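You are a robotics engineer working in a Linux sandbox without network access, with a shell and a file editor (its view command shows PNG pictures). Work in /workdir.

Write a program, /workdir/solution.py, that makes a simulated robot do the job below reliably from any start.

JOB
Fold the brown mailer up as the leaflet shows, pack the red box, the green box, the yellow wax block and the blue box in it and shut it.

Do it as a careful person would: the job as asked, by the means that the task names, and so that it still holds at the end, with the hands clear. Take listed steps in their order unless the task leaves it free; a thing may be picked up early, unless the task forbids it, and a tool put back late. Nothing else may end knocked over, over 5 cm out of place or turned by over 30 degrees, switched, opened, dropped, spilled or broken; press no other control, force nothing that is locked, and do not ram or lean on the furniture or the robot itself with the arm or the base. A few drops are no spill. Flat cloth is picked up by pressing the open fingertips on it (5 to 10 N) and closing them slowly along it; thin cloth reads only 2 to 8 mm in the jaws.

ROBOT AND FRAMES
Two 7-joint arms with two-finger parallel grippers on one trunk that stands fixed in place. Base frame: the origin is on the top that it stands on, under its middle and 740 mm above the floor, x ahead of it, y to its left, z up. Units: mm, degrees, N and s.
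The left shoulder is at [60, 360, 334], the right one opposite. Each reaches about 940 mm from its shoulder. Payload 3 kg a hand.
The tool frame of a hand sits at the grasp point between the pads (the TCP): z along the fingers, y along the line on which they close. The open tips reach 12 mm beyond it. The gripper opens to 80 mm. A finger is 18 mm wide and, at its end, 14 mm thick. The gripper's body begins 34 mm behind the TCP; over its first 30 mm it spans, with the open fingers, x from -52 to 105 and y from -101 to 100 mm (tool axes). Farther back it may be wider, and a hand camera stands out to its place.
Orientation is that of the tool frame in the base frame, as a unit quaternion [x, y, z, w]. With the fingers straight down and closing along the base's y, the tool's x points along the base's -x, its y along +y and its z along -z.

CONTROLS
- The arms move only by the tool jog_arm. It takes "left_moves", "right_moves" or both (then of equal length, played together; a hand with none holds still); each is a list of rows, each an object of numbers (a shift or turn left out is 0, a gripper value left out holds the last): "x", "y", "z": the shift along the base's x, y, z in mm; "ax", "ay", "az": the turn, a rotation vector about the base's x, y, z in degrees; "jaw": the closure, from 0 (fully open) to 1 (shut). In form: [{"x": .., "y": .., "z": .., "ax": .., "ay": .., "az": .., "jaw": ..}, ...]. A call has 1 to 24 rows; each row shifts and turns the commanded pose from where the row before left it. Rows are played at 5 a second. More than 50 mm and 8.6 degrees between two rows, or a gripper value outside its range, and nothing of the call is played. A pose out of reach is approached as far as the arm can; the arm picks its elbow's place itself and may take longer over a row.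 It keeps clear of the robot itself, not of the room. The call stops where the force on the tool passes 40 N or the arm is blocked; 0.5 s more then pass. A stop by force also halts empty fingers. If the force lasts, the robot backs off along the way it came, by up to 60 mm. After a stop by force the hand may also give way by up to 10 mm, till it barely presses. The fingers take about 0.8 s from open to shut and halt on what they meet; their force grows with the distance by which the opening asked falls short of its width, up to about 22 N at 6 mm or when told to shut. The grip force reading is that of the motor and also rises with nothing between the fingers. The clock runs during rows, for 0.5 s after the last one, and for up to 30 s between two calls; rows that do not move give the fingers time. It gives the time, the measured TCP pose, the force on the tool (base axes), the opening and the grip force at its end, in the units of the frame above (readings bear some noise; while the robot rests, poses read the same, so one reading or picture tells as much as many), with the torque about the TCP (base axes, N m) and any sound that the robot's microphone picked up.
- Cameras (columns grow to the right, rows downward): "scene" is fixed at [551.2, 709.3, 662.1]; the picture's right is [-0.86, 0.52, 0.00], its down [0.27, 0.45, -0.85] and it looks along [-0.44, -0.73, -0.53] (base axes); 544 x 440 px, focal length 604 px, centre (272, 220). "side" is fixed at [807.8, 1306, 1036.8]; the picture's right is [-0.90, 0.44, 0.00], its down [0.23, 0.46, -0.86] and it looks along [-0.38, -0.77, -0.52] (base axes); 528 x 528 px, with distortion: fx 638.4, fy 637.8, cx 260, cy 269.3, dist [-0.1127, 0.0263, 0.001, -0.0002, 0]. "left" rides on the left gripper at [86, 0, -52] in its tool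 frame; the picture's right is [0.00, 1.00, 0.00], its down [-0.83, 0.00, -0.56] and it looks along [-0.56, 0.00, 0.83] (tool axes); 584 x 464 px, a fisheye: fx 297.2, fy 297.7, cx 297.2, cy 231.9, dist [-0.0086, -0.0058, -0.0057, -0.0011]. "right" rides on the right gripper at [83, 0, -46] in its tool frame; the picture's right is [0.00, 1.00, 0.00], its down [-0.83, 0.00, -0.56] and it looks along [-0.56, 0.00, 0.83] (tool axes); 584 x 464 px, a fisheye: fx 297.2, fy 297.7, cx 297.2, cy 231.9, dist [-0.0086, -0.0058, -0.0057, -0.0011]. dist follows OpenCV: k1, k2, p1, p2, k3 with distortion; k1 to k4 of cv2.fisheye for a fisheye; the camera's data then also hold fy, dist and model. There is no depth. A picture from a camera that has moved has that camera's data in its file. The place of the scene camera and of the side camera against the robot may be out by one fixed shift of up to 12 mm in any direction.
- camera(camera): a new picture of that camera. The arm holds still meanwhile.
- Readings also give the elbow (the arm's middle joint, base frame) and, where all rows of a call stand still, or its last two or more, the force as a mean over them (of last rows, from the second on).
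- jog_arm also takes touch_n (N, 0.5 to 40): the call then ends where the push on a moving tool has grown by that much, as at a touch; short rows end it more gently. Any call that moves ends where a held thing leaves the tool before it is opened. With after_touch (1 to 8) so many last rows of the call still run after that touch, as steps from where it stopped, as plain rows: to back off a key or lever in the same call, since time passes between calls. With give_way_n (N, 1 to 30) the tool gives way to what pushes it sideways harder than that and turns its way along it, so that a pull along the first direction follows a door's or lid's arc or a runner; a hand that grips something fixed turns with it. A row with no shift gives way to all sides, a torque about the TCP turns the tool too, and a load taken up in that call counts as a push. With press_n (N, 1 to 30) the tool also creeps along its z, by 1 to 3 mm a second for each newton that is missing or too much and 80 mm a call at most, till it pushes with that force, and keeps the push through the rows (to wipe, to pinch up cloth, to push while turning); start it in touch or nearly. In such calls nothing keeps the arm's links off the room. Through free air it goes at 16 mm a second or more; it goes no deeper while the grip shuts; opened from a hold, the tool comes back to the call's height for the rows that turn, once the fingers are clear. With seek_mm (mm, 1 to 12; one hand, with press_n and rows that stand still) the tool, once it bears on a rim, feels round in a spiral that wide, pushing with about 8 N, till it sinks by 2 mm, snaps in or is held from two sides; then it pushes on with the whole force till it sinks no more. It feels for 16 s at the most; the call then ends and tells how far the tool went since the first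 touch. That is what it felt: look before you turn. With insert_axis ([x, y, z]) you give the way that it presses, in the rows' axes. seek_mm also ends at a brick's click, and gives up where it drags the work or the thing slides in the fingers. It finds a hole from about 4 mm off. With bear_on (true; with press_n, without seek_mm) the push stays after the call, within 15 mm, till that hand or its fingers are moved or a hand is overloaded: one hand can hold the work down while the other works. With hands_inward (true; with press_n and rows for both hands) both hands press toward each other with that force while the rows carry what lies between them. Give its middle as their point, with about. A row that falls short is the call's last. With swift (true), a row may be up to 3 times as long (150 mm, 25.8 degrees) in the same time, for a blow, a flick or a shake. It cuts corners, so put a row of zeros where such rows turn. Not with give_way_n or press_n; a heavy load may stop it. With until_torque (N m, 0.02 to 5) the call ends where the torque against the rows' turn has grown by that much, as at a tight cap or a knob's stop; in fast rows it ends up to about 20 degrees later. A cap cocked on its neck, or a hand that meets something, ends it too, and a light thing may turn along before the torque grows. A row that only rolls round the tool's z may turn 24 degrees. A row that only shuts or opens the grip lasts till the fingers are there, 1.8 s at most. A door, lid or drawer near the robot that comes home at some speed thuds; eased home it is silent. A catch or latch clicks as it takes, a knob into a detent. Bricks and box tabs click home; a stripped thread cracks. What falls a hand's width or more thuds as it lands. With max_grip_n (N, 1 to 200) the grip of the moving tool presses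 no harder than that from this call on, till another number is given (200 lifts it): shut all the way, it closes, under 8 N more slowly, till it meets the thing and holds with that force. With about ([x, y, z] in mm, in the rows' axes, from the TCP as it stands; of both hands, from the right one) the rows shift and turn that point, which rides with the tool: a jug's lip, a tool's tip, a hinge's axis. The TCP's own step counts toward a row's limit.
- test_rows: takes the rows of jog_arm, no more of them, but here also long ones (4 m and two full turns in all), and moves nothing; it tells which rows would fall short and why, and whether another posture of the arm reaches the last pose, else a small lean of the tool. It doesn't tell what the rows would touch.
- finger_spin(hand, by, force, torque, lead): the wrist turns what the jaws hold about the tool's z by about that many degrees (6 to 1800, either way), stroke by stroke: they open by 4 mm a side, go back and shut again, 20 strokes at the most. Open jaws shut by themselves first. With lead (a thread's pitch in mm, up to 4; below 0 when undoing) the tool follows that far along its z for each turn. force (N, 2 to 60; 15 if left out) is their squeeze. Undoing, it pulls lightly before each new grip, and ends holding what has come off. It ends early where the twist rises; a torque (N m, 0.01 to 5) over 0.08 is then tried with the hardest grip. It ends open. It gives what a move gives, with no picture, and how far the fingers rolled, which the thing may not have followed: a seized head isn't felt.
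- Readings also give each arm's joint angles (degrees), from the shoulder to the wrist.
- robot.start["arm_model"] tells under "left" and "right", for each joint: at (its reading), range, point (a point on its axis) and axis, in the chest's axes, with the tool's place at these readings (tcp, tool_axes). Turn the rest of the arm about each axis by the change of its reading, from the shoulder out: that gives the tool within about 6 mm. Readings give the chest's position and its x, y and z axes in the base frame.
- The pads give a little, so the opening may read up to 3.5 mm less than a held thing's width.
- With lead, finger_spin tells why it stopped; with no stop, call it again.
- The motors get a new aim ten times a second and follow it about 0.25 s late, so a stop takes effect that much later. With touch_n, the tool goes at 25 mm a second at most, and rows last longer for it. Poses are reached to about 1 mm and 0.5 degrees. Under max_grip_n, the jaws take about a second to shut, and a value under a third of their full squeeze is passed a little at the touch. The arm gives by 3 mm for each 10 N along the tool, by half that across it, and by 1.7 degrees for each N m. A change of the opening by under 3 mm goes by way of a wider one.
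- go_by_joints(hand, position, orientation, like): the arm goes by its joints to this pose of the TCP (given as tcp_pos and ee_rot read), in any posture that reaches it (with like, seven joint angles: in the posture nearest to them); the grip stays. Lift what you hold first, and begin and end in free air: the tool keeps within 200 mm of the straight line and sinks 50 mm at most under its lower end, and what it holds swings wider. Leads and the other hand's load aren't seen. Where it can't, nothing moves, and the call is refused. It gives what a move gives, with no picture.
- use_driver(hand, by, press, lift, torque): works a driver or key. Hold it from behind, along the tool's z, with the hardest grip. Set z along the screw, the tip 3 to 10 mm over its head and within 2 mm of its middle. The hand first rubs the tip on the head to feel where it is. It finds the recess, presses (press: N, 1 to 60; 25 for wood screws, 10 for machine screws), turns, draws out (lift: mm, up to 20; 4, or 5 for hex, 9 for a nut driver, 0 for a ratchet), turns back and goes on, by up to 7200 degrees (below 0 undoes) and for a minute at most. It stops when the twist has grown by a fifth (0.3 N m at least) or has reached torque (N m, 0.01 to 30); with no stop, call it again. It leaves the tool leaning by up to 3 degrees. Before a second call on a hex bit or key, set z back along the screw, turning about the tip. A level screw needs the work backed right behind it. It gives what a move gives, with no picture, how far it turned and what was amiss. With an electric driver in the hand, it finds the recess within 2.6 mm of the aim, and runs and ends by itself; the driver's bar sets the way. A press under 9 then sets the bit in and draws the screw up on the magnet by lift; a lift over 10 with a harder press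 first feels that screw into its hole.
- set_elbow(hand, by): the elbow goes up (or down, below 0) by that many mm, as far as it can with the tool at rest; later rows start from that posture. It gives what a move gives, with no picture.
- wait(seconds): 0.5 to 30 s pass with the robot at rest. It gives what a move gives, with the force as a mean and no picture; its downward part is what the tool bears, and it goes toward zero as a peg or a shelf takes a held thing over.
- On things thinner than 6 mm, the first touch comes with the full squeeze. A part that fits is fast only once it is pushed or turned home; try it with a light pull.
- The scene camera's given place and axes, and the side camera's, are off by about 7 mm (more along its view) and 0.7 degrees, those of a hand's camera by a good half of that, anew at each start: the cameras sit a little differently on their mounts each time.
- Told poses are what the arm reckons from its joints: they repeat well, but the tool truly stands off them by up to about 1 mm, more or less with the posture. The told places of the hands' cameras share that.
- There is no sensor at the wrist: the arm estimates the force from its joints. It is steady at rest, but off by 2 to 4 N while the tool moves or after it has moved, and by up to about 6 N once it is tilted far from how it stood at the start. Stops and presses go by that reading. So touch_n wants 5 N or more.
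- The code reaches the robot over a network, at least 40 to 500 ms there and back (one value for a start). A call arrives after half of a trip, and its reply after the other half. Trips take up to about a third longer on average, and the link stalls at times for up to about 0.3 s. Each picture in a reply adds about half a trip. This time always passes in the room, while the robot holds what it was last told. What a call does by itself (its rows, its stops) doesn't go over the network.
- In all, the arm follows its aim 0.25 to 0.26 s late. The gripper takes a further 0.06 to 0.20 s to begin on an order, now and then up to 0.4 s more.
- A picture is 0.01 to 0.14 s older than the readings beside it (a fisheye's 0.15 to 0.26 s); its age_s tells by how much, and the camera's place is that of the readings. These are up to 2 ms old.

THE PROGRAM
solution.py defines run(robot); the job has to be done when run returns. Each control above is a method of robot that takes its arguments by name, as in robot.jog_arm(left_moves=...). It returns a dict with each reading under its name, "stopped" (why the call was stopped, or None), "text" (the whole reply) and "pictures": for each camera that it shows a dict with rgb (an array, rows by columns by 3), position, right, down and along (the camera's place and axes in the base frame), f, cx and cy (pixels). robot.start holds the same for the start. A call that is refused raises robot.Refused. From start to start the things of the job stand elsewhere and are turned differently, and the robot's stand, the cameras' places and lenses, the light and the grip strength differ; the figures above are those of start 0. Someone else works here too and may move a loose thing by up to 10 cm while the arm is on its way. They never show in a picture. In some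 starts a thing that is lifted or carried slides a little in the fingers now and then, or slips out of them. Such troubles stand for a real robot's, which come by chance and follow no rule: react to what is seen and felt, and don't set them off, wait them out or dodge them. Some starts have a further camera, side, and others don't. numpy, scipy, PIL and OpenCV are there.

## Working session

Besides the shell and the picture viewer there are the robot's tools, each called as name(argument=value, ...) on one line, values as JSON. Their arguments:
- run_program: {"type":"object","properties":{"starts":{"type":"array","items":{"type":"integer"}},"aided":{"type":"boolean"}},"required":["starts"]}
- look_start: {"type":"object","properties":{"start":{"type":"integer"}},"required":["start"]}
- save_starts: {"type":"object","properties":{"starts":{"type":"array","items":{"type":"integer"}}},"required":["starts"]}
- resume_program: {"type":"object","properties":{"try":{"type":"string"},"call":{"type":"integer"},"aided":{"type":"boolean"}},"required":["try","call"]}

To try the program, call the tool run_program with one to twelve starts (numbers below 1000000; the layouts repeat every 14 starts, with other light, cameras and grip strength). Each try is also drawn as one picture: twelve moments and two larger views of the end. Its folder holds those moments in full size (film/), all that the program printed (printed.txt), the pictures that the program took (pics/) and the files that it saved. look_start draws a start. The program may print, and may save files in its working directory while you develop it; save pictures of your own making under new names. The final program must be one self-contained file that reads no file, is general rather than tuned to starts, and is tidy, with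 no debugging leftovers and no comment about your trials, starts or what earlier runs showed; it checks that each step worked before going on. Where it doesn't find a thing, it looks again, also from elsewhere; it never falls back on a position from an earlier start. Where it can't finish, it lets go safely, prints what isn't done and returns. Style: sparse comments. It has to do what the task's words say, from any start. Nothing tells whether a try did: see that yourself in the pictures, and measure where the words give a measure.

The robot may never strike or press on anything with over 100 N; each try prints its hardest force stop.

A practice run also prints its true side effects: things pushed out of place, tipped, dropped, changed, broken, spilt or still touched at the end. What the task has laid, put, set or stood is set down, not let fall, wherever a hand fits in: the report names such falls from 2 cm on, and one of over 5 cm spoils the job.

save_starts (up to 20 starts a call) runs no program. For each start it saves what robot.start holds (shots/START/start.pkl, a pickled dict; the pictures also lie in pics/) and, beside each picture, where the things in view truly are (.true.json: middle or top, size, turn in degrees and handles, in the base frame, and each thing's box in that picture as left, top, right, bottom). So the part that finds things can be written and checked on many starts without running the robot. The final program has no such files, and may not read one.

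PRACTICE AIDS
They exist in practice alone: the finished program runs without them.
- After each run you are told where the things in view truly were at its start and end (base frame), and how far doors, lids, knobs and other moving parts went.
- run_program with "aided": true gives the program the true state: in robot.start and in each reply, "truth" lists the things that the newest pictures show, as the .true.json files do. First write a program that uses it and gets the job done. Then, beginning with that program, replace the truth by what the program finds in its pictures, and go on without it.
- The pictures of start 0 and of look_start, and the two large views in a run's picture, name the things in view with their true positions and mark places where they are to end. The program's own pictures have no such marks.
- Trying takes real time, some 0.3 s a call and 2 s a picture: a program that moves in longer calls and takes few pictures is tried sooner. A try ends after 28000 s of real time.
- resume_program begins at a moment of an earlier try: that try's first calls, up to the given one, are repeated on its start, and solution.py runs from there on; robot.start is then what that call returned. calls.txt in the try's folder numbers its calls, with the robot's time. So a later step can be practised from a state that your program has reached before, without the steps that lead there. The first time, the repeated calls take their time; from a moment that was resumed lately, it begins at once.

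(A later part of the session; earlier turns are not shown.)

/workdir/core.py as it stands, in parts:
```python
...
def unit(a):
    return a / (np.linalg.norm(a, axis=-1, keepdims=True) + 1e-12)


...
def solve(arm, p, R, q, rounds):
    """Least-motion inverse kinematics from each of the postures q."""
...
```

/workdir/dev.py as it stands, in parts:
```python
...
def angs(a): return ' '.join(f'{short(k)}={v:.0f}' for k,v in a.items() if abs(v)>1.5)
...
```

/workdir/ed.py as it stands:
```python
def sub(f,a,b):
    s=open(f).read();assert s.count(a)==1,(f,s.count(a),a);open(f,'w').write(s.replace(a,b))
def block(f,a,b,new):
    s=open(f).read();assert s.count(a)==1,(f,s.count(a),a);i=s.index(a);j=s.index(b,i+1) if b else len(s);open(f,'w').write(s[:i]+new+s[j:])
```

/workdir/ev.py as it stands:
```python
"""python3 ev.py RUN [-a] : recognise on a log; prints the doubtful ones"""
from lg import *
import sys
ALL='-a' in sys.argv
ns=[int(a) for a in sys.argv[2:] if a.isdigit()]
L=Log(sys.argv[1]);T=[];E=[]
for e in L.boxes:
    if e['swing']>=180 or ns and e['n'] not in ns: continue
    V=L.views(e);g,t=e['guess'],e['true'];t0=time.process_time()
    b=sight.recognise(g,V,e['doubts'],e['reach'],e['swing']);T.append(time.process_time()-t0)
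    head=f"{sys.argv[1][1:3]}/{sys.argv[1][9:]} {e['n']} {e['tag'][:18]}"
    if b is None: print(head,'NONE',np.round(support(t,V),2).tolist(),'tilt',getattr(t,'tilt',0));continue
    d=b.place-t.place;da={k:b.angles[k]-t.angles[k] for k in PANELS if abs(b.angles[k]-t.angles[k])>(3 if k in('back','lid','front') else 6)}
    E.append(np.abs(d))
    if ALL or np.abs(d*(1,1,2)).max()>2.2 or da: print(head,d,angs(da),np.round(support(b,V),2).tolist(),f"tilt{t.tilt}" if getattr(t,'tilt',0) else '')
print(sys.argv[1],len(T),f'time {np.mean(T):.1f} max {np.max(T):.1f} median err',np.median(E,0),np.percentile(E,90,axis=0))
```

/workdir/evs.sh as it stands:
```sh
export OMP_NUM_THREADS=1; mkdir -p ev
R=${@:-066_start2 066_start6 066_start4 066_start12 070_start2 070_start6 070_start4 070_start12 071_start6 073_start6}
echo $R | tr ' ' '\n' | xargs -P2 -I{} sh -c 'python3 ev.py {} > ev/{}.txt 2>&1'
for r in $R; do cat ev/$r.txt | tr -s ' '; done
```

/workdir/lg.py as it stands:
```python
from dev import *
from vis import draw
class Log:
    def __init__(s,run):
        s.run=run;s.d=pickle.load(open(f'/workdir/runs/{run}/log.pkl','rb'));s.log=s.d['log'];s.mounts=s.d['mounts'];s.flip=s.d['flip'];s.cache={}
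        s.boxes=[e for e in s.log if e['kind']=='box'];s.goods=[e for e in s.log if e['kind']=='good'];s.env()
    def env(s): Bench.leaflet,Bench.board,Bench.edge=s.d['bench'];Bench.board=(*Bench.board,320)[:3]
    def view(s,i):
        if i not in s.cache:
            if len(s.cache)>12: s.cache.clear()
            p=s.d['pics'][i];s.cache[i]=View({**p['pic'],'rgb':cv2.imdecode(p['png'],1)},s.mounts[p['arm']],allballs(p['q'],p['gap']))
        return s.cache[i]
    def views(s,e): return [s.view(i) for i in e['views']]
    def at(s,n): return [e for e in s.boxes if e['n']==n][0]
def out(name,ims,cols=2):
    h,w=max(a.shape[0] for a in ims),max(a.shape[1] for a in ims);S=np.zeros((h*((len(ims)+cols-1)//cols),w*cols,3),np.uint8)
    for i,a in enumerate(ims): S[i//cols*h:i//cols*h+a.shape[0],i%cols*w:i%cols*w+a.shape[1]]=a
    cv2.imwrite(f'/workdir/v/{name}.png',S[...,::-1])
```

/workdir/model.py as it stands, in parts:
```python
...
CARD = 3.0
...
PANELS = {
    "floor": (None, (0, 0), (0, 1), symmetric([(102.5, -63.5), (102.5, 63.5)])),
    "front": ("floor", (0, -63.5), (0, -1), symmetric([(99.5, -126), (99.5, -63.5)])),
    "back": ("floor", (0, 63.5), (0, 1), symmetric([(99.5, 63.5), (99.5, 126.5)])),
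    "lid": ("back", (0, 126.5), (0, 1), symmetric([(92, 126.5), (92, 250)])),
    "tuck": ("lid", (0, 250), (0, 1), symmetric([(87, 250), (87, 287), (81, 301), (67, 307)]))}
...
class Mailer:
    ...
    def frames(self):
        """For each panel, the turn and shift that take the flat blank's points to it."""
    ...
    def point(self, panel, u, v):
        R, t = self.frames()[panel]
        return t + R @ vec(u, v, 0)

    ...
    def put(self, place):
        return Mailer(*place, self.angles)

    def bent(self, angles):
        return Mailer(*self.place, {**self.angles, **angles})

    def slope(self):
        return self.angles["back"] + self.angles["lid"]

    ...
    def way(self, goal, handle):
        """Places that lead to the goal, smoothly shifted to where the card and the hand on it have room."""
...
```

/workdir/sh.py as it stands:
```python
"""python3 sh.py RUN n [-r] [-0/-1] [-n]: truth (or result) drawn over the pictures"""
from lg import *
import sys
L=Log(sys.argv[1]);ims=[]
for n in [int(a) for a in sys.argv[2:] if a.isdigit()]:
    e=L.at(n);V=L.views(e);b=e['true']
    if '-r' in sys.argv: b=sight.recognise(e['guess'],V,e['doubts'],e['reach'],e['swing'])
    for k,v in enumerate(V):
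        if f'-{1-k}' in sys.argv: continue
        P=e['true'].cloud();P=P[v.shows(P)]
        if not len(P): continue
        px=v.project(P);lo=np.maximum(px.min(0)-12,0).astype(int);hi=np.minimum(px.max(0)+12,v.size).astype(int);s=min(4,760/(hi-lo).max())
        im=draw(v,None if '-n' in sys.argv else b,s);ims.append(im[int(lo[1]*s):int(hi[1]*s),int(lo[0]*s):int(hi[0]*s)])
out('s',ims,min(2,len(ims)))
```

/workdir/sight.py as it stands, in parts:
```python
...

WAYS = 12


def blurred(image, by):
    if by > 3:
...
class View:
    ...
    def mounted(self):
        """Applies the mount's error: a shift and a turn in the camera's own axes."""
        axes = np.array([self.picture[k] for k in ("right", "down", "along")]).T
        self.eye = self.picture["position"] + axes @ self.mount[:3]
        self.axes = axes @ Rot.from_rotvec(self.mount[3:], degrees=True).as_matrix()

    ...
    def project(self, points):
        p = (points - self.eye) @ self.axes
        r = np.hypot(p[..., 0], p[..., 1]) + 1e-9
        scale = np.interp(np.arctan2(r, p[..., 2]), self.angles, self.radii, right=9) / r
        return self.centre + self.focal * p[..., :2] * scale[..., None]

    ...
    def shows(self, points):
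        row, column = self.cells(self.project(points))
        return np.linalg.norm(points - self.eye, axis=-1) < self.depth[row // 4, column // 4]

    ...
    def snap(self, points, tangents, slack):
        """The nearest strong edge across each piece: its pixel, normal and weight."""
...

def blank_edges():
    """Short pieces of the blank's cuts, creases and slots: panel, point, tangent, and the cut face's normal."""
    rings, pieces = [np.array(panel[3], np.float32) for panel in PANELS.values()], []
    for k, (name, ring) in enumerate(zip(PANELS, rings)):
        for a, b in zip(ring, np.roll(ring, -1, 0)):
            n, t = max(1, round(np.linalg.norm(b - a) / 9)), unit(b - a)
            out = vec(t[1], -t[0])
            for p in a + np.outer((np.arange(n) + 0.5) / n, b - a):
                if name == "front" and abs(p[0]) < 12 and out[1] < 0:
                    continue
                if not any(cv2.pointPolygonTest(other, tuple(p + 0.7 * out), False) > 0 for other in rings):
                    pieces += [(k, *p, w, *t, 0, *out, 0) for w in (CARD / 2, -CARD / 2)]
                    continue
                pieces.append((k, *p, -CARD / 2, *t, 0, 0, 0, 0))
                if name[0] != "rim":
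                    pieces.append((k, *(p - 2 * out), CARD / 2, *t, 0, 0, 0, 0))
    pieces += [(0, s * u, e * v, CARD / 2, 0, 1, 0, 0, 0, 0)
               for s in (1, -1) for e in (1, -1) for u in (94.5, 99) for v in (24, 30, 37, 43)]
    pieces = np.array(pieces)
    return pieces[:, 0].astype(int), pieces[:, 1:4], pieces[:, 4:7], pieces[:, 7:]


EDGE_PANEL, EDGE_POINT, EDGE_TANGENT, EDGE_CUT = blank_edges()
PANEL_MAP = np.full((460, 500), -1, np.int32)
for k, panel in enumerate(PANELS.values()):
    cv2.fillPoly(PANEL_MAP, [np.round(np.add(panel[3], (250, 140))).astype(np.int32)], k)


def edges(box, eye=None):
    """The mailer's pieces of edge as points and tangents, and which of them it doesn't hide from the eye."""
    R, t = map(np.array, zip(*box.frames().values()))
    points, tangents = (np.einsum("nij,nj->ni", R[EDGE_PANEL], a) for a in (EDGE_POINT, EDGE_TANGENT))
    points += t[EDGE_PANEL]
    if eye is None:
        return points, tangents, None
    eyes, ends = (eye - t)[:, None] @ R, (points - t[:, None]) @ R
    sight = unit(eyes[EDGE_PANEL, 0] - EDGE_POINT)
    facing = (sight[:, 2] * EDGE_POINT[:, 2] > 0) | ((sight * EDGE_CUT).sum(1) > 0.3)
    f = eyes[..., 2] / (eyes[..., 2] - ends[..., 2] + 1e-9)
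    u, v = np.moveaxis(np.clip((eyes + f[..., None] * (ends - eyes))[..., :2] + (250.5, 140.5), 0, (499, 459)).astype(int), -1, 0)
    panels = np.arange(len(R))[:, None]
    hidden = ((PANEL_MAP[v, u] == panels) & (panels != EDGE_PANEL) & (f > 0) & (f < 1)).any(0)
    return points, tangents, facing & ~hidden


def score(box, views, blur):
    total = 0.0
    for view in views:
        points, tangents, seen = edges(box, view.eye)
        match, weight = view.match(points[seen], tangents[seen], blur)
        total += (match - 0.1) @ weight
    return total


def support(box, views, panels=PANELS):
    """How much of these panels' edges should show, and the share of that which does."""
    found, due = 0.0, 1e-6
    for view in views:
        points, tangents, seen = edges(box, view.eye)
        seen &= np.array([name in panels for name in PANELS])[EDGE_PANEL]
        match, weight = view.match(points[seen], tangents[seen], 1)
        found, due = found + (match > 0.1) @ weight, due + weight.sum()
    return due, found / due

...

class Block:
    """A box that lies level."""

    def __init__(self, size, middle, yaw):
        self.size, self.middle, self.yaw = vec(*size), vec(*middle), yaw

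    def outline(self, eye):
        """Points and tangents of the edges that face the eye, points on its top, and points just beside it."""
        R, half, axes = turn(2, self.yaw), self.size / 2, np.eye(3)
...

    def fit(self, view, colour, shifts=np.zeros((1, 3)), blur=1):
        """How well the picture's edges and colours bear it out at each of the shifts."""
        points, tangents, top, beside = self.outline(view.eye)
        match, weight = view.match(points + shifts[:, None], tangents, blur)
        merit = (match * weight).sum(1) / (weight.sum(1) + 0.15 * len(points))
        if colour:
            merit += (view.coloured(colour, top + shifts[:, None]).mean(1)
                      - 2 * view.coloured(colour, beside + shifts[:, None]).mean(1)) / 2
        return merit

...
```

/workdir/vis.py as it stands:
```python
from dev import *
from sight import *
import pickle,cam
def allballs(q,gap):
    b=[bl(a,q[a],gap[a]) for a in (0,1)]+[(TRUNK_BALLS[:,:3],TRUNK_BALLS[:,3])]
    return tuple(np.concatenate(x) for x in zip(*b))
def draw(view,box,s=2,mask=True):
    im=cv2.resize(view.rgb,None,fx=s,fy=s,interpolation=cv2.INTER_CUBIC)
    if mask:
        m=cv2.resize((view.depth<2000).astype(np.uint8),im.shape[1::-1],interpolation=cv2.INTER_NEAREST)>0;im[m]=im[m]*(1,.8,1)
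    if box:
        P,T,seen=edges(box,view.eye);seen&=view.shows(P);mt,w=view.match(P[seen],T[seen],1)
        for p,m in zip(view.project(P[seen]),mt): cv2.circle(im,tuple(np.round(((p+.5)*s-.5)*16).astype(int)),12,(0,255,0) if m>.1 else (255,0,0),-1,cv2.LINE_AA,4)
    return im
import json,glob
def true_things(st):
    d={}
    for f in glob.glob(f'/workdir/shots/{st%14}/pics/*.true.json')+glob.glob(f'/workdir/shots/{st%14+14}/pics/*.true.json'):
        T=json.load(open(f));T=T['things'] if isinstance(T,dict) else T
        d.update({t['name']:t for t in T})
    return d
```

```bash
cd /workdir; cat a.txt; python3 - <<'E'
from ed import *
block('sight.py','def blank_edges():','class Block:','''PANEL_MAP = np.full((460, 500), -1, np.int32)
for k, panel in enumerate(PANELS.values()):
    cv2.fillPoly(PANEL_MAP, [np.round(np.add(panel[3], (250, 140))).astype(np.int32)], k)


def panel_at(points):
    u, v = np.moveaxis(np.clip(points[..., :2] + (250.5, 140.5), 0, (499, 459)).astype(int), -1, 0)
    return PANEL_MAP[v, u]


def blank_edges():
    """Short pieces of the blank's cuts, creases and slots: panel, hinged panel, point, tangent and the cut's normal."""
    rings, pieces = [np.array(panel[3], np.float32) for panel in PANELS.values()], []
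    for k, (name, ring) in enumerate(zip(PANELS, rings)):
        for a, b in zip(ring, np.roll(ring, -1, 0)):
            n, t = max(1, round(np.linalg.norm(b - a) / 9)), unit(b - a)
            out = vec(t[1], -t[0])
            for p in a + np.outer((np.arange(n) + 0.5) / n, b - a):
                beside = [j for j, other in enumerate(rings) if cv2.pointPolygonTest(other, tuple(p + 0.7 * out), False) > 0]
                if beside:
                    pieces += [(k, max(k, *beside), *(p - inset * out), w, *t, 0, 0, 0, 0)
                               for inset, w in ((0, -CARD / 2), (2, CARD / 2)) if w < 0 or name[0] != "rim"]
                elif name != "front" or abs(p[0]) > 12:
                    pieces += [(k, 0, *p, w, *t, 0, *out, 0) for w in (CARD / 2, -CARD / 2)]
    pieces += [(0, 0, s * u, e * v, CARD / 2, 0, 1, 0, 0, 0, 0)
               for s in (1, -1) for e in (1, -1) for u in (94.5, 99) for v in (24, 30, 37, 43)]
    pieces = np.array(pieces)
    return *pieces[:, :2].T.astype(int), pieces[:, 2:5], pieces[:, 5:8], pieces[:, 8:]


EDGE_PANEL, EDGE_HINGE, EDGE_POINT, EDGE_TANGENT, EDGE_CUT = blank_edges()


def edges(box, eye=None):
    """The mailer's pieces of edge as points and tangents, and how well each should show from the eye."""
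    R, t = map(np.array, zip(*box.frames().values()))
    points, tangents = (np.einsum("nij,nj->ni", R[EDGE_PANEL], a) for a in (EDGE_POINT, EDGE_TANGENT))
    points += t[EDGE_PANEL]
    if eye is None:
        return points, tangents, None
    eyes, ends = (eye - t)[:, None] @ R, (points - t[:, None]) @ R
    sight = unit(eyes[EDGE_PANEL, 0] - EDGE_POINT)
    facing = (sight[:, 2] * EDGE_POINT[:, 2] > 0) | ((sight * EDGE_CUT).sum(1) > 0.3)
    f = eyes[..., 2] / (eyes[..., 2] - ends[..., 2] + 1e-9)
    panels = np.arange(len(R))[:, None]
    hidden = ((panel_at(eyes + f[..., None] * (ends - eyes)) == panels) & (panels != EDGE_PANEL) & (f > 0) & (f < 1)).any(0)
    sharp = np.clip(np.abs([90, *list(box.angles.values())[1:]]) / 30, 0.25, 1)
    return points, tangents, sharp[EDGE_HINGE] * (facing & ~hidden)


def matches(box, views, slack, panels=PANELS):
    found = []
    for view in views:
        points, tangents, due = edges(box, view.eye)
        seen = (due > 0) & np.array([name in panels for name in PANELS])[EDGE_PANEL]
        match, weight = view.match(points[seen], tangents[seen], slack)
        found.append((match, weight * due[seen]))
    return np.concatenate(found, 1)


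def score(box, views, slack):
    match, weight = matches(box, views, slack)
    return (match - 0.1) @ weight


def support(box, views, panels=PANELS):
    """How much of these panels' edges should show, and the share of that which does."""
    match, weight = matches(box, views, 1, panels)
    return weight.sum(), (match > 0.1) @ weight / (weight.sum() + 1e-6)


def refine(box, views, slacks=(3, 2, 1.5, 1, 1), loose=3.0, mounts=()):
    """Draws the mailer's place and bends, and the given camera mounts, onto the pictures' edges."""
    names = list(PANELS)[1:]
    start = np.r_[box.place, [box.angles[name] for name in names], np.zeros(6 * len(mounts))]
    spread = np.r_[20, 20, 8, [loose] * len(names), [2.5, 2.5, 6, 0.35, 0.35, 0.35] * len(mounts)]
    x = np.concatenate([start[:3 + len(names)], *mounts])

    def built(x):
        for mount, values in zip(mounts, x[3 + len(names):].reshape(-1, 6)):
            mount[:] = values
        for view in views if mounts else ():
            view.mounted()
        return Mailer(*x[:3], zip(names, x[3:]))

    def misses(x):
        points = edges(built(x))[0]
        return np.concatenate([((view.project(points[seen]) - pixels) * normals).sum(1) * np.sqrt(due * weight) / 2
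                               for view, seen, due, pixels, normals, weight in marks] + [(x - start) / spread])

    for slack in slacks:
        marks = []
        for view in views:
            points, tangents, due = edges(built(x), view.eye)
            seen = (due > 0) & view.shows(points)
            if seen.any():
                marks.append((view, seen, due[seen], *view.snap(points[seen], tangents[seen], slack)))
        miss = misses(x)
        J = np.array([misses(x + step) - miss for step in 0.01 * np.eye(len(x))]).T / 0.01
        x = x - np.linalg.solve(J.T @ J, J.T @ miss)
    return built(x)


def search(box, views, reach, swing):
    """The likeliest places of the mailer within so many mm and degrees of this one."""
    shifts = np.mgrid[-reach:reach + 1:7.0, -reach:reach + 1:7.0, 0:1].reshape(3, -1).T
    found = []
    for a in np.arange(-swing, swing + 1, 3.0):
        total = 0
        for view in views:
            points, tangents, due = edges(box.put(box.place + (0, 0, a)), view.eye)
            seen = np.flatnonzero(due > 0.5)[::3]
            match, weight = view.match(points[seen] + shifts[:, None], tangents[seen], 4)
            total = total + ((match - 0.03) * weight).sum(1)
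        found.append((total.max(), box.place + shifts[total.argmax()] + (0, 0, a)))
    return [box.put(place) for _, place in sorted(found, key=lambda option: -option[0])[:3]]


def recognise(guess, views, doubts=(), reach=42, swing=12):
    """The mailer as the pictures show it, or None; the doubted panels may be bent any way."""
    def merit(box, slack=1):
        off = [abs(box.angles[name] - guess.angles[name]) for name in PANELS]
        moved = np.linalg.norm((box.place - guess.place) * (1, 1, 2))
        return score(box, views, slack) - np.log1p(np.square(off) / 16).sum() / 2 - np.log1p(moved ** 2 / 16)

    def unbent(box):
        for name, sag in SAGS:
            now = box.angles[name]
            bends = np.arange(-21, 124, 3) if name in doubts else now + np.arange(-sag, sag + 1, 3)
            options = [box] + [box.bent({name: bend}) for bend in bends]
            if name == "back":
                options += [box.bent({name: bend, "lid": box.slope() - bend}) for bend in bends if abs(bend - now) <= sag]
            box = max(options, key=partial(merit, slack=2))
        return refine(box, views)

    options = sorted((refine(option, views) for option in [guess] + search(guess, views, reach, swing)), key=merit)
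    box = max(options[-1], unbent(options[-1]), key=merit)
    due, share = support(box, views)
    return box if due > 40 and share > 0.45 else None


SAGS = [("back", 18), ("lid", 12), ("tuck", 18), ("front", 12)] + [((n, s), g) for s in (1, -1) for n, g in
        (("wing", 18), ("front ear", 9), ("back ear", 9), ("outer", 6), ("rim", 0), ("inner", 0))]


''')
sub('sight.py','''def fit(self, view, colour, shifts=np.zeros((1, 3)), blur=1):''','''def fit(self, view, colour, shifts=np.zeros((1, 3)), slack=0.7):''')
sub('sight.py','''view.match(points + shifts[:, None], tangents, blur)''','''view.match(points + shifts[:, None], tangents, slack)''')
E
sed -i 's/e\[.reach.\],e\[.swing.\]/max(42,e["reach"]),e["swing"]/' ev.py sh.py; ./evs.sh 066_start6 070_start2; cat a.txt
```

```text
66/6 110 back_wall [-0.2 0.2 0.3] back=4 lid=-10 tuck=15 [616.93, 0.79] 
66/6 126 unpinch/steer/brin [1.9 0.9 0. ] front=3 [288.41, 0.82] 
66/6 221 ears [-0.1 0.9 0.2] wing-=-8 [498.09, 0.77] 
66/6 257 unpinch/first_roll [ 0.1 0.7 -0.2] be-=-11 [421.45, 0.73] 
66/6 270 first_roll [-0.3 0.4 -0.5] back=15 lid=5 [575.9, 0.76] 
66/6 282 check_roll/first_r [-1. 0.1 -0.5] fe-=-7 [491.16, 0.8] 
66/6 297 unpinch/steer/brin [ 1.6 0.6 -0.2] lid=-3 [256.65, 0.82] 
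66/6 366 approach/pack [0.1 0.4 0.2] lid=7 [297.82, 0.75] 
66/6 466 approach/bend_tuck [-0.3 0.7 -0.1] fe+=8 [432.9, 0.75] 
66/6 474 bend_tuck [-0. 0.6 -0. ] be-=-9 [410.15, 0.76] 
66/6 503 find_mailer [-25.5 -3.4 -0.1] front=-7 lid=-11 tuck=8 wing+=-11 be-=-6 wing-=-13 [307.79, 0.59] 
066_start6 47 time 1.7 max 4.5 median err [0.4 0.7 0.2] [1.1 1.3 0.5]
70/2 48 drag/bring/front_w [-3.4 0.5 -0.1] front=-8 [326.79, 0.72] 
70/2 90 pinch/steer/bring [ 2.4 -1.9 -1. ] [315.89, 0.8] 
70/2 98 unpinch/steer/brin [ 0.1 1.6 -0.1] fe-=9 [339.42, 0.87] 
70/2 125 back_wall [-0.1 0.2 0.1] tuck=7 [619.1, 0.75] 
70/2 164 ears [-0.2 0.9 0.2] back=-3 [394.2, 0.77] 
70/2 175 ears [-0.3 0. 0.2] back=-3 lid=-5 wing+=7 [396.75, 0.75] 
70/2 194 side_wall [-0. 0.1 -0.2] back=-3 [430.42, 0.77] 
70/2 236 ears [ 0.1 -0.7 -0.7] back=5 [442.78, 0.77] 
70/2 271 unpinch/first_roll [ 0.1 -0.6 -0.6] be-=-9 [424.47, 0.69] 
70/2 279 approach/first_rol [-0.4 -1.2 -0.2] be-=-9 [579.8, 0.77] 
70/2 284 first_roll [-0.8 -1.3 0. ] back=14 [590.64, 0.7] 
70/2 295 check_roll/first_r [ 0.2 -0.5 0.2] fe-=-9 [479.8, 0.82] 
70/2 325 approach/roll_up/s [-1.5 0.4 -0.1] be-=-11 [326.79, 0.75] 
70/2 332 second_roll [-2.1 1.7 -0.3] fe-=11 [336.21, 0.77] 
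70/2 358 unpinch/steer/brin [-2.2 1.5 -0. ] outer-=7 [223.12, 0.72] 
70/2 401 approach/pack [-0.4 -1.3 -0.4] wing+=7 [322.6, 0.75] 
70/2 554 approach/wings_in [-0.7 1.2 0.1] fe+=9 [391.56, 0.77] 
70/2 574 find_mailer [-37.2 -6.9 -0.5] front=-3 lid=-23 tuck=20 wing+=-15 wing-=-10 [366.79, 0.5] 
70/2 593 find_mailer [1.7 0.4 0. ] rim+=-12 inner+=11 rim-=-9 inner-=9 [327.04, 0.77] 
070_start2 53 time 1.7 max 4.7 median err [0.4 0.4 0.2] [1.7 1.5 0.5]
--L4
 2:66,-110,-96/7.5 2:125,-128,-96/12.0 2:179,-155,-96/12.0 3:199,-131,96/7.7
  3 MOCK tight 109 F -1 34 [ 126.4 -110.9 231. ] [ 87. -4. -5. 140. -0. 44. 65.] {'other': -1}
  3 steered [ 193.4 -108.5 26.7]
  3 steered [ 194.2 -111.6 96. ]
 3:199,-131,96/7.7 4:254,-169,94/12.0
  4 MOCK tight 158 N 40 0 [ 271.5 -191.8 109.9] [ -12. -26. 63. 174. 67. 35. -108.] {'slack': 0}
  4 plan N 0 [ 325.6 -234.2 139.9] 0
  4 MOCK tight 160 N 40 0 [ 272.4 -191.7 49.9] [ -20. 10. 63. 173. 50. 0. -103.] {'slack': 0}
 6:205,0,102/7.3
  6 way [([205.0, 0.0, 102.0], 1)]
  6 way [([205.0, 0.0, 102.0], 1)]
 7:267,-131,106/11.9 8:275,-94,106/12.0 9:265,-105,88/12.0 10:238,-45,-86/7.4 15:238,-45,-86/7.4 16:238,-45,-86/7.4 17:238,-45,-86/7.4
  19 The mailer is folded, packed and shut.
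  19 1007.4 457
--L12
 2:70,-140,-88/11.1 2:125,-150,-88/12.0 2:182,-155,-88/10.4 3:240,-165,90/7.7
  3 way [([230.0, -139.0, 67.0], 2), ([245.0, -164.0, 77.0], 3), ([240.0, -165.0, 96.0], 5)]
  3 steered [ 180.1 -157.7 -35.9]
  3 way [([239.0, -151.0, 68.0], 4), ([240.0, -165.0, 96.0], 5)]
  3 steered [ 220.1 -162.6 90. ]
 3:240,-165,90/7.7 4:265,-180,100/9.2
  4 MOCK tight 147 N 45 1 [ 304.1 -234.8 109.9] [ -23. -25. 62. 173. 64. 35. -112.] {'slack': 1}
  4 plan N 0 [ 343. -237.3 139.9] 6
  4 MOCK tight 149 N 44 1 [ 304.9 -234.8 49.9] [ -30. 9. 61. 173. 43. 2. -102.] {'slack': 2}
 5:280,-180,94/12.0 6:250,-53,96/4.7
  6 plan N 0 [ 246.4 -217.5 107.1] 5
 7:260,-105,112/12.0 9:265,-105,88/12.0 10:223,-60,-86/6.8 15:223,-60,-86/6.8 16:223,-60,-86/6.8 17:223,-60,-86/6.8
  19 plan F 0 [304.4 15.9 58. ] 7
  19 The mailer is folded, packed and shut.
  19 983.0 446
```

```bash
cd /workdir; python3 - <<'E'
from ed import *
block('sight.py','def search(','class Block:','''def search(box, views, reach, swing, panels):
    """The likeliest places of these panels within so many mm and degrees of where they are."""
    shifts = np.mgrid[-reach:reach + 1:7.0, -reach:reach + 1:7.0, 0:1].reshape(3, -1).T
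    found = []
    for a in np.arange(-swing, swing + 1, 3.0):
        total = 0
        for view in views:
            points, tangents, due = edges(box.put(box.place + (0, 0, a)), view.eye, panels)
            seen = np.flatnonzero(due > 0.5)[::3]
            match, weight = view.match(points[seen] + shifts[:, None], tangents[seen], 4)
            total = total + ((match - 0.03) * weight).sum(1)
        for _ in range(2):
            found.append((total.max(), box.place + shifts[total.argmax()] + (0, 0, a)))
            total[np.abs(shifts - shifts[total.argmax()]).max(1) < 15] = -99
    return [box.put(place) for _, place in sorted(found, key=lambda option: -option[0])[:2 + reach // 40]]


def recognise(guess, views, doubts=(), reach=42, swing=12):
    """The mailer as the pictures show it, or None; the doubted panels may be bent any way."""
    def merit(box, slack=1):
        off = [box.angles[name] - guess.angles[name] for name in PANELS]
        moved = np.linalg.norm((box.place - guess.place) * (1, 1, 2))
        return score(box, views, slack) - np.log1p(np.square(off) / 16).sum() / 2 - np.log1p(moved ** 2 / 16)

    def rebent(box):
        for name, sag in SAGS.items():
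            now, child = box.angles[name], {"back": "lid", "lid": "tuck"}.get(name)
            steps = np.arange(-sag, sag + 1, 3)
            options = [{}] + [{name: bend} for bend in (np.arange(-21, 112, 3) if name in doubts else now + steps)]
            options += [{name: now + by, child: box.angles[child] - k * by} for by in steps for k in (1, 1.6) if child]
            box = max(map(box.bent, options), key=partial(merit, slack=2))
        return refine(box, views)

    def steady(name):
        return name is None or name not in doubts and steady(PANELS[name][0])

    options = [guess] + search(guess, views, reach, swing, PANELS)
    if reach > 100 and doubts:
        options += search(guess, views, reach, swing, list(filter(steady, PANELS)))
    options = sorted((refine(option, views) for option in options), key=merit, reverse=True)
    box = options[0]
    for option in options[:5]:
        box = max(box, rebent(option), key=merit)
        if support(box, views)[1] > 0.68:
            break
    due, share = support(box, views)
    return box if due > 40 and share > 0.55 else None


''')
sub('sight.py','''def edges(box, eye=None):''','''def edges(box, eye=None, panels=PANELS):''')
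sub('sight.py','''    panels = np.arange(len(R))[:, None]
    hidden = ((panel_at(eyes + f[..., None] * (ends - eyes)) == panels) & (panels != EDGE_PANEL) & (f > 0) & (f < 1)).any(0)''','''    each = np.arange(len(R))[:, None]
    hidden = ((panel_at(eyes + f[..., None] * (ends - eyes)) == each) & (each != EDGE_PANEL) & (f > 0) & (f < 1)).any(0)''')
sub('sight.py','''sharp[EDGE_HINGE] * (facing & ~hidden)''','''sharp[EDGE_HINGE] * (facing & ~hidden & np.array([name in panels for name in PANELS])[EDGE_PANEL])''')
sub('sight.py','''        points, tangents, due = edges(box, view.eye)
        seen = (due > 0) & np.array([name in panels for name in PANELS])[EDGE_PANEL]
        match, weight = view.match(points[seen], tangents[seen], slack)
        found.append((match, weight * due[seen]))''','''        points, tangents, due = edges(box, view.eye, panels)
        match, weight = view.match(points[due > 0], tangents[due > 0], slack)
        found.append((match, weight * due[due > 0]))''')
sub('sight.py','''WAYS = 12
''','''WAYS = 12
SAGS = {"back": 18, "lid": 12, "tuck": 18, "front": 12,
        **{(name, s): 18 * (name == "wing") for name in ("wing", "outer", "rim", "inner", "front ear", "back ear") for s in (1, -1)}}
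''')
E
cat > ev.py <<'E'
"""python3 ev.py RUN [-a] : recognise on a log, chained; prints the doubtful ones"""
from lg import *
import sys
ALL='-a' in sys.argv
ns=[int(a) for a in sys.argv[2:] if a.isdigit()]
L=Log(sys.argv[1]);T=[];E=[];pt=pb=None;SS=[]
KEY={'front':('front',0,-126),'back':('back',0,126),'lid':('lid',0,250),'tuck':('tuck',0,307),'w+':(('wing',1),146,200),'w-':(('wing',-1),-146,200),'in+':(('inner',1),234,0),'in-':(('inner',-1),-234,0)}
for e in L.boxes:
    if e['swing']>=180 or ns and e['n'] not in ns: continue
    V=L.views(e);g,t=e['guess'],e['true'];t0=time.process_time()
    if pb is not None and not ns: g=Mailer(*(g.place+pb.place-pt.place),{k:pb.angles[k] if g.angles[k]==pt.angles[k] else g.angles[k] for k in PANELS})
    b=sight.recognise(g,V,e['doubts'],max(42,e['reach']),e['swing']);T.append(time.process_time()-t0);pt,pb=t,b
    head=f"{sys.argv[1][1:3]}/{sys.argv[1][9:]} {e['n']} {e['tag'][:18]}"
    if b is None: print(head,'NONE',np.round(support(t,V),2).tolist(),'tilt',getattr(t,'tilt',0));continue
    d=b.place-t.place;da={k:b.angles[k]-t.angles[k] for k in PANELS if abs(b.angles[k]-t.angles[k])>(3 if k in('back','lid','front') else 6 if k[0] not in('front ear','back ear') else 12 if t.angles['outer',k[1]]<70 else 999)}
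    dp={k:int(x) for k,a in KEY.items() if (x:=np.linalg.norm(b.point(*a)-t.point(*a)))>(5 if k in('front','back') else 8)}
    E.append(np.abs(d));s=support(b,V);SS.append(s[1])
    if ALL or np.abs(d*(1,1,2)).max()>2.5 or dp or any(abs(x)>12 for x in da.values()): print(head,d,angs(da),' '.join(f'{k}:{x}' for k,x in dp.items()),int(s[0]),round(s[1],2),f"tilt{t.tilt}" if getattr(t,'tilt',0) else '')
print(sys.argv[1],len(T),f'time {np.mean(T):.1f} max {np.max(T):.1f} median err',np.median(E,0),np.percentile(E,90,axis=0),'support',np.percentile(SS,[0,10,50]).round(2).tolist())
E
time ./evs.sh 066_start6 070_start2 066_start2 070_start6 066_start4 066_start12 070_start4 070_start12 071_start6 073_start6
```

```text
Still running in the background as job /tmp/bash_jobs.1000/2ffe5e8d8722 (pid 11690).
```

```bash
cat /tmp/bash_jobs.1000/2ffe5e8d8722/stdout | sed 's/approach/ap/; s/pinch.steer.brin.*\[/pin [/'
```

```text
66/6 110 back_wall [-0.2 0.1 0.3] back=4 lid=-10 tuck=14 lid:8 604 0.77 
66/6 149 ears [0.3 1.4 0.3] wing+=15 w+:9 422 0.8 
66/6 160 ears [0.4 1.4 0.3] wing+=15 w+:9 462 0.7 
66/6 179 side_wall [-0.1 1.5 0.3] lid=-3 wing+=8 lid:10 tuck:11 467 0.76 
66/6 257 unpinch/first_roll [ 0.1 0.3 -0.2] lid:8 452 0.75 
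66/6 270 first_roll [-0.3 0.4 -0.5] back=14 lid=5 back:15 lid:58 tuck:78 w+:43 w-:40 575 0.76 
66/6 282 check_roll/first_r [-1.2 0.7 -0.3] lid=9 lid:9 tuck:20 466 0.78 
66/6 290 pin [ 1. 0.2 -0.4] lid=8 lid:12 tuck:23 416 0.67 
66/6 450 ap/bend_tuck [-1. 1.4 -0. ] back=4 lid=-7 back:5 288 0.77 
66/6 481 ap/wings_in [-1.2 1.1 0.4] rim+=6 in+:9 295 0.78 
66/6 488 ap/wings_in [-0.7 1.5 0. ] rim+=6 inner-=-6 in+:9 579 0.74 
66/6 503 find_mailer [-25.4 -3.2 -0.3] front=-8 lid=-11 tuck=6 wing+=-12 wing-=-11 front:34 back:25 in+:27 in-:25 313 0.6 
66/6 521 find_mailer [2.1 0.6 0.2] back=9 lid=-11 back:7 in+:9 326 0.73 
066_start6 47 time 2.1 max 12.3 median err [0.4 0.8 0.2] [1.4 1.5 0.5] support [0.6, 0.73, 0.78]
70/2 48 drag/bring/front_w NONE [341.07, 0.81] tilt 0
70/2 66 ap/hold/fron [-1.3 1.1 0.4] tuck=19 tuck:16 411 0.86 
70/2 82 front_wall [ 0. -0.2 -0.2] tuck=31 tuck:29 592 0.67 
70/2 90 pin [ 2.3 -1.9 -1. ] tuck=31 tuck:31 328 0.81 
70/2 98 unpin [ 1.2 -0.7 0.5] tuck=31 tuck:30 357 0.75 
70/2 106 ap/hold/back [ 1.3 -0.4 -0.2] tuck=33 tuck:32 540 0.77 
70/2 125 back_wall [-0.2 0. 0.1] back=-5 lid=6 wing-=6 back:5 595 0.79 
70/2 164 ears [-0.2 0.9 0.2] back=-4 lid:13 tuck:15 393 0.77 
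70/2 175 ears [-0.2 -0.1 0.1] back=-4 lid=-4 lid:19 tuck:24 w+:8 w-:12 378 0.76 
70/2 194 side_wall [-0. 0.1 -0.2] back=-3 lid:10 tuck:11 430 0.77 
70/2 236 ears [ 0.1 -0.7 -0.7] back=5 lid=-4 back:5 lid:8 tuck:12 w+:9 w-:8 442 0.77 
70/2 262 side_wall [ 0.4 -0.4 -0.2] lid:8 tuck:12 444 0.74 
70/2 271 unpinch/first_roll [ 0.2 -0.8 -0.8] tuck:10 406 0.68 
70/2 284 first_roll [-0.5 -1.7 0.1] back=12 lid=3 back:11 lid:44 tuck:61 w+:31 w-:31 569 0.7 
70/2 332 second_roll [-2.1 1.1 -0.3] lid=-4 lid:11 tuck:16 290 0.71 
70/2 343 check_roll/second_ [-1.1 0.4 0.4] back=-4 lid=5 rim+=6 back:5 557 0.77 
70/2 378 ap/pack [ 0.6 0.1 -1.2] back=-7 lid=10 back:8 308 0.71 
70/2 401 ap/pack [-2.2 -1.7 -0.4] back=-4 lid=11 lid:12 tuck:20 w+:9 355 0.66 
70/2 431 find_mailer [ 0.2 -0.6 -0.4] back=-5 lid=8 back:5 434 0.62 
70/2 501 ap/bend_wing [-0.2 0.6 -0.6] inner-=-9 in-:9 511 0.78 
70/2 515 check_wings/bend_w [0. 1. 0.5] inner-=-11 in-:10 734 0.71 
70/2 532 bend_tuck [ 0.4 -0.4 -0.1] inner-=-9 in-:8 569 0.76 
70/2 554 ap/wings_in [-0.8 1.2 0.1] rim+=8 inner-=-12 in+:8 in-:9 407 0.76 
70/2 560 ap/wings_in [-0.3 1.3 0.1] rim+=7 inner-=-13 in+:8 in-:10 537 0.76 
70/2 574 find_mailer [-0.2 -0. -0.1] back=13 lid=-22 tuck=10 rim+=7 wing+=-7 inner-=-13 back:14 w+:11 w-:10 in+:8 in-:10 345 0.7 
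70/2 593 find_mailer [ 1.3 0.7 -0. ] inner+=13 rim-=-6 in+:8 in-:10 310 0.75 
70/2 612 find_mailer [ 0.9 -0. -0. ] rim+=-9 inner+=13 rim-=-10 in-:10 282 0.78 
070_start2 53 time 2.3 max 9.0 median err [0.5 0.5 0.3] [1.3 1.4 0.6] support [0.62, 0.7, 0.77]
66/2 48 drag/bring/front_w NONE [339.1, 0.8] tilt 0
66/2 124 back_wall [ 0.1 0.2 -0.1] back=5 lid=-12 tuck=17 back:5 lid:10 611 0.77 
66/2 146 unpin [ 3.5 0.1 -0.2] front=4 319 0.77 
66/2 241 ears [ 0.1 -0.7 -0.4] front=3 back=-6 lid=-5 wing+=8 wing-=-42 back:6 lid:29 tuck:40 w+:12 w-:59 502 0.7 
66/2 261 side_wall [ 0.7 -0.6 -0.3] lid=5 wing+=-6 wing-=-38 lid:10 tuck:15 w-:29 442 0.73 
66/2 268 steer/bring/presen [-0.2 -0.8 -0.7] wing-=-23 w-:24 356 0.75 
66/2 290 first_roll [-0.4 -0.5 -0.7] back=17 lid=4 back:17 lid:62 tuck:83 w+:46 w-:43 602 0.71 
66/2 302 check_roll/first_r [-0.4 0.1 0.2] back=16 back:17 lid:53 tuck:69 w+:38 w-:40 536 0.81 
66/2 309 pin [533.57, 0.25] tilt 22
066_start2 30 time 2.3 max 6.3 median err [0.4 0.5 0.3] [1.3 1.1 0.5] support [0.66, 0.7, 0.77]
70/6 126 back_wall [ 0.1 0.6 -0.6] back=-6 lid=11 tuck=-10 back:6 590 0.77 
70/6 156 steer/bring/presen [-0.9 1.2 0.1] in-:15 314 0.8 tilt1
70/6 165 ears [-0.3 1. -0.1] wing+=15 outer-=6 w+:12 in-:16 421 0.81 
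70/6 175 ears [-0.5 0.9 -0. ] wing+=15 outer-=7 w+:13 in-:17 439 0.82 
70/6 194 side_wall [ 0.6 1. -0.1] wing+=6 tuck:11 in-:13 459 0.77 
70/6 202 unpin [ 0.4 1.4 -0.2] back=3 lid=-4 w+:9 in-:14 380 0.84 
70/6 225 ears [0.1 0.3 0.1] lid:8 tuck:10 447 0.8 
70/6 271 unpinch/first_roll [-0.2 0.7 -0.3] rim-=14 inner-=-14 447 0.76 
70/6 279 ap/first_rol [-0.4 -0.6 0.1] rim-=15 inner-=-14 558 0.84 
70/6 284 first_roll [-0.7 -0.3 -0.6] back=21 lid=8 rim-=14 inner-=-13 back:21 lid:83 tuck:113 w+:61 w-:57 587 0.76 
70/6 299 check_roll/first_r [-0.1 -0.1 -0.4] outer-=42 rim-=47 inner-=32 in-:77 532 0.66 
70/6 310 find_mailer [ 0. 1.3 -0.4] rim-=31 inner-=-29 572 0.78 
70/6 320 pin [ 0.9 0.6 -0.5] wing+=16 rim-=29 inner-=-29 w+:14 507 0.76 
70/6 326 steer/bring/presen [ 0.1 0.2 -0.2] wing+=16 rim-=28 inner-=-29 w+:14 362 0.75 
70/6 335 unpinch/first_roll [-0.2 0. -0.3] wing+=19 be-=17 outer-=28 inner-=-64 w+:15 in-:40 459 0.7 
70/6 343 ap/first_rol [-0.5 -1. -0. ] be-=17 outer-=30 inner-=-63 in-:39 584 0.7 
70/6 348 first_roll [-1. 0.3 -0.5] back=5 lid=4 be-=18 rim-=61 inner-=-63 lid:21 tuck:34 w+:17 w-:13 616 0.71 
70/6 362 find_mailer [-0.4 0.5 -0.1] be-=17 rim-=58 inner-=-62 573 0.78 
70/6 372 pin [ 0.2 0.3 -0.2] be-=17 rim-=59 inner-=-61 476 0.79 
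70/6 378 steer/bring/presen [ 0.2 0.7 -0.1] be-=17 rim-=63 inner-=-63 in-:14 351 0.77 
70/6 387 unpinch/first_roll [-0.2 0.6 -0.3] be-=18 outer-=30 inner-=-56 in-:38 444 0.64 
70/6 395 ap/first_rol [-1.3 -0.6 -0.2] be-=19 outer-=30 rim-=16 inner-=-55 in-:35 563 0.73 
70/6 400 first_roll [-0.6 0.1 0.2] back=4 lid=-3 be-=19 outer-=16 rim-=20 inner-=-53 wing-=-9 in-:25 592 0.66 
70/6 414 find_mailer [-0.3 1. 0.5] be-=17 outer-=11 rim-=18 inner-=-54 in-:27 579 0.7 
70/6 424 pin [0.4 0.5 0.3] be-=16 rim-=-26 inner-=26 490 0.8 
70/6 430 steer/bring/presen [-0.2 0.5 -0.2] be-=16 rim-=-27 inner-=23 346 0.81 
70/6 439 unpinch/first_roll [-0.4 0.1 -0.3] be-=19 outer-=32 inner-=-57 lid:11 tuck:13 in-:39 448 0.66 
70/6 447 ap/first_rol [-1.1 -0.9 -0.1] be-=18 outer-=32 inner-=-60 in-:40 596 0.71 
70/6 452 first_roll [-1.2 0.7 0.3] back=5 be-=16 rim-=-9 inner-=10 lid:9 tuck:16 w+:9 628 0.73 tilt1
070_start6 46 time 2.8 max 12.8 median err [0.3 0.6 0.2] [1. 1.2 0.5] support [0.64, 0.7, 0.79]
66/4 44 ap/drag/brin [-0.1 -0.9 -0.2] in-:8 267 0.79 
066_start4 9 time 3.5 max 7.9 median err [0.1 0.9 0.1] [1.1 1.6 0.2] support [0.68, 0.77, 0.81]
66/12 63 ap/drag/brin [-0. -0.9 0.1] front=5 front:5 256 0.84 
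66/12 111 start_lid/back_wal [ 1.3 -0.9 -0.2] wing+=-12 lid:9 tuck:9 265 0.7 
66/12 122 drag/bring/back_wa [-1.4 -1.1 -0.3] front=-9 front:9 in-:8 343 0.81 
66/12 129 ap/hold/back [-1.9 -1.1 -0.2] front=4 in-:12 374 0.8 
66/12 154 ap/drag/brin [-1.3 -1.3 -0.3] front=-11 front:11 325 0.79 
66/12 162 drag/bring/back_wa [-0.5 -0.6 -0.3] front=-11 front:11 in-:9 353 0.79 
66/12 169 ap/hold/back [-1. -0.9 -0.3] in-:12 391 0.81 
66/12 202 drag/bring/back_wa [-1.1 -1.3 -0.3] front=-11 front:11 351 0.8 
066_start12 19 time 2.8 max 9.5 median err [1. 1.2 0.2] [1.7 1.4 0.3] support [0.7, 0.78, 0.83]
70/4 53 drag/bring/start_l [ 0.5 -3.7 -0.1] front=11 front:12 322 0.77 
70/4 58 ap/hold/star [-1. 1.3 -0.6] front=11 front:11 301 0.8 
70/4 82 start_lid/back_wal [-1. 1.3 -0.5] front=9 front:10 395 0.76 
70/4 89 ap/drag/brin [-1.9 1.2 -0.3] front=8 front:9 in+:8 258 0.71 
70/4 98 drag/bring/raise_l NONE [339.14, 0.61] tilt 0
70/4 126 ap/drag/brin [-2.5 1.2 0.1] front=-14 front:15 367 0.74 
70/4 138 drag/bring/back_wa NONE [398.61, 0.64] tilt 0
070_start4 87 time 2.0 max 11.2 median err [1.2 0.8 0.1] [2. 1.3 0.3] support [0.71, 0.8, 0.87]
70/12 46 ap/drag/brin [-0.3 -1.2 0.1] front=5 front:5 252 0.84 
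70/12 98 drag/bring/raise_l [-0.2 -1.2 -0.4] front=-5 front:5 328 0.8 
70/12 127 ap/drag/brin [-0.7 -1.4 -0.4] front=-11 front:11 322 0.75 
70/12 136 drag/bring/back_wa NONE [399.0, 0.74] tilt 0
070_start12 87 time 1.9 max 11.1 median err [1.1 1.4 0.3] [1.6 1.8 0.5] support [0.71, 0.84, 0.87]
71/6 477 ap/bend_wing [ 0.3 0.7 -0.5] inner-=-7 in-:11 547 0.78 
71/6 491 check_wings/bend_w [-0.1 -0.2 -0.6] in-:9 714 0.75 
71/6 508 bend_tuck [ 0.2 1.7 -0.1] inner-=-7 in-:8 561 0.79 
71/6 569 bend_lid [ 2.9 1.1 -0. ] front=-6 back=3 lid=-3 rim+=-14 inner+=22 rim-=-9 in+:9 in-:14 373 0.75 
71/6 575 ap/shut [ 1.2 0.5 -0.2] front=-5 rim+=-14 inner+=22 rim-=-9 in+:9 in-:14 316 0.83 
71/6 604 shut [-1.2 -0.4 0.2] rim+=-13 inner+=22 rim-=-8 in+:10 in-:14 348 0.82 
71/6 615 find_mailer [-0.5 0.5 0.3] rim+=-14 inner+=22 rim-=-8 in+:8 in-:13 344 0.81 
71/6 626 ap/shut [-0.8 0.3 0.4] front=-4 rim+=-13 inner+=22 rim-=-8 in+:9 in-:13 348 0.79 
71/6 655 shut [-0.8 0.9 0.1] rim+=-13 inner+=22 rim-=-7 in+:8 in-:11 354 0.84 
71/6 666 find_mailer [-0.1 1.2 0.1] rim+=-14 inner+=21 rim-=-7 in-:11 347 0.84 
71/6 677 ap/shut [ 0.5 0.5 -0.3] front=-3 rim+=-13 inner+=21 rim-=-6 in+:9 in-:11 321 0.8 
71/6 706 shut [-0.4 0.4 -0.1] rim+=-12 inner+=21 wing+=-8 in+:9 in-:10 331 0.81 
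71/6 717 find_mailer [-0.4 1.4 -0.1] rim+=-13 inner+=21 wing+=-9 in-:9 349 0.85 
71/6 728 ap/shut [-0.2 1.3 0. ] rim+=-13 inner+=21 in-:9 342 0.8 
71/6 757 shut [ 0.1 0.3 -0.3] rim+=-11 inner+=21 in+:9 in-:9 336 0.84 
071_start6 25 time 2.1 max 8.1 median err [0.4 0.7 0.1] [1.2 1.4 0.5] support [0.72, 0.74, 0.8]
73/6 477 ap/bend_wing [0.2 0.1 0.1] in-:9 555 0.76 
73/6 491 check_wings/bend_w [-0.9 -0.2 0. ] inner-=-6 in-:9 729 0.76 
73/6 530 ap/squeeze_w [-1.1 0.6 0.3] wing-=16 w-:14 345 0.8 
73/6 569 bend_lid/_run_code [0.6 0.6 0.2] rim+=-16 inner+=19 rim-=-8 in-:12 371 0.77 
73/6 577 ap/shut [-0.1 0.7 -0.1] rim+=-16 inner+=19 in-:9 341 0.81 
73/6 584 ap/shut [ 1.1 1.4 -0.1] front=-6 rim+=-16 inner+=19 front:6 in-:8 205 0.78 
73/6 612 shut/_run_code [1.5 1. 0.4] lid=-4 tuck=-9 rim+=-16 inner+=19 wing+=-9 inner-=6 tuck:12 w+:8 462 0.87 
073_start6 17 time 1.2 max 1.4 median err [0.7 0.8 0.1] [1.3 1.3 0.3] support [0.72, 0.74, 0.78]
```

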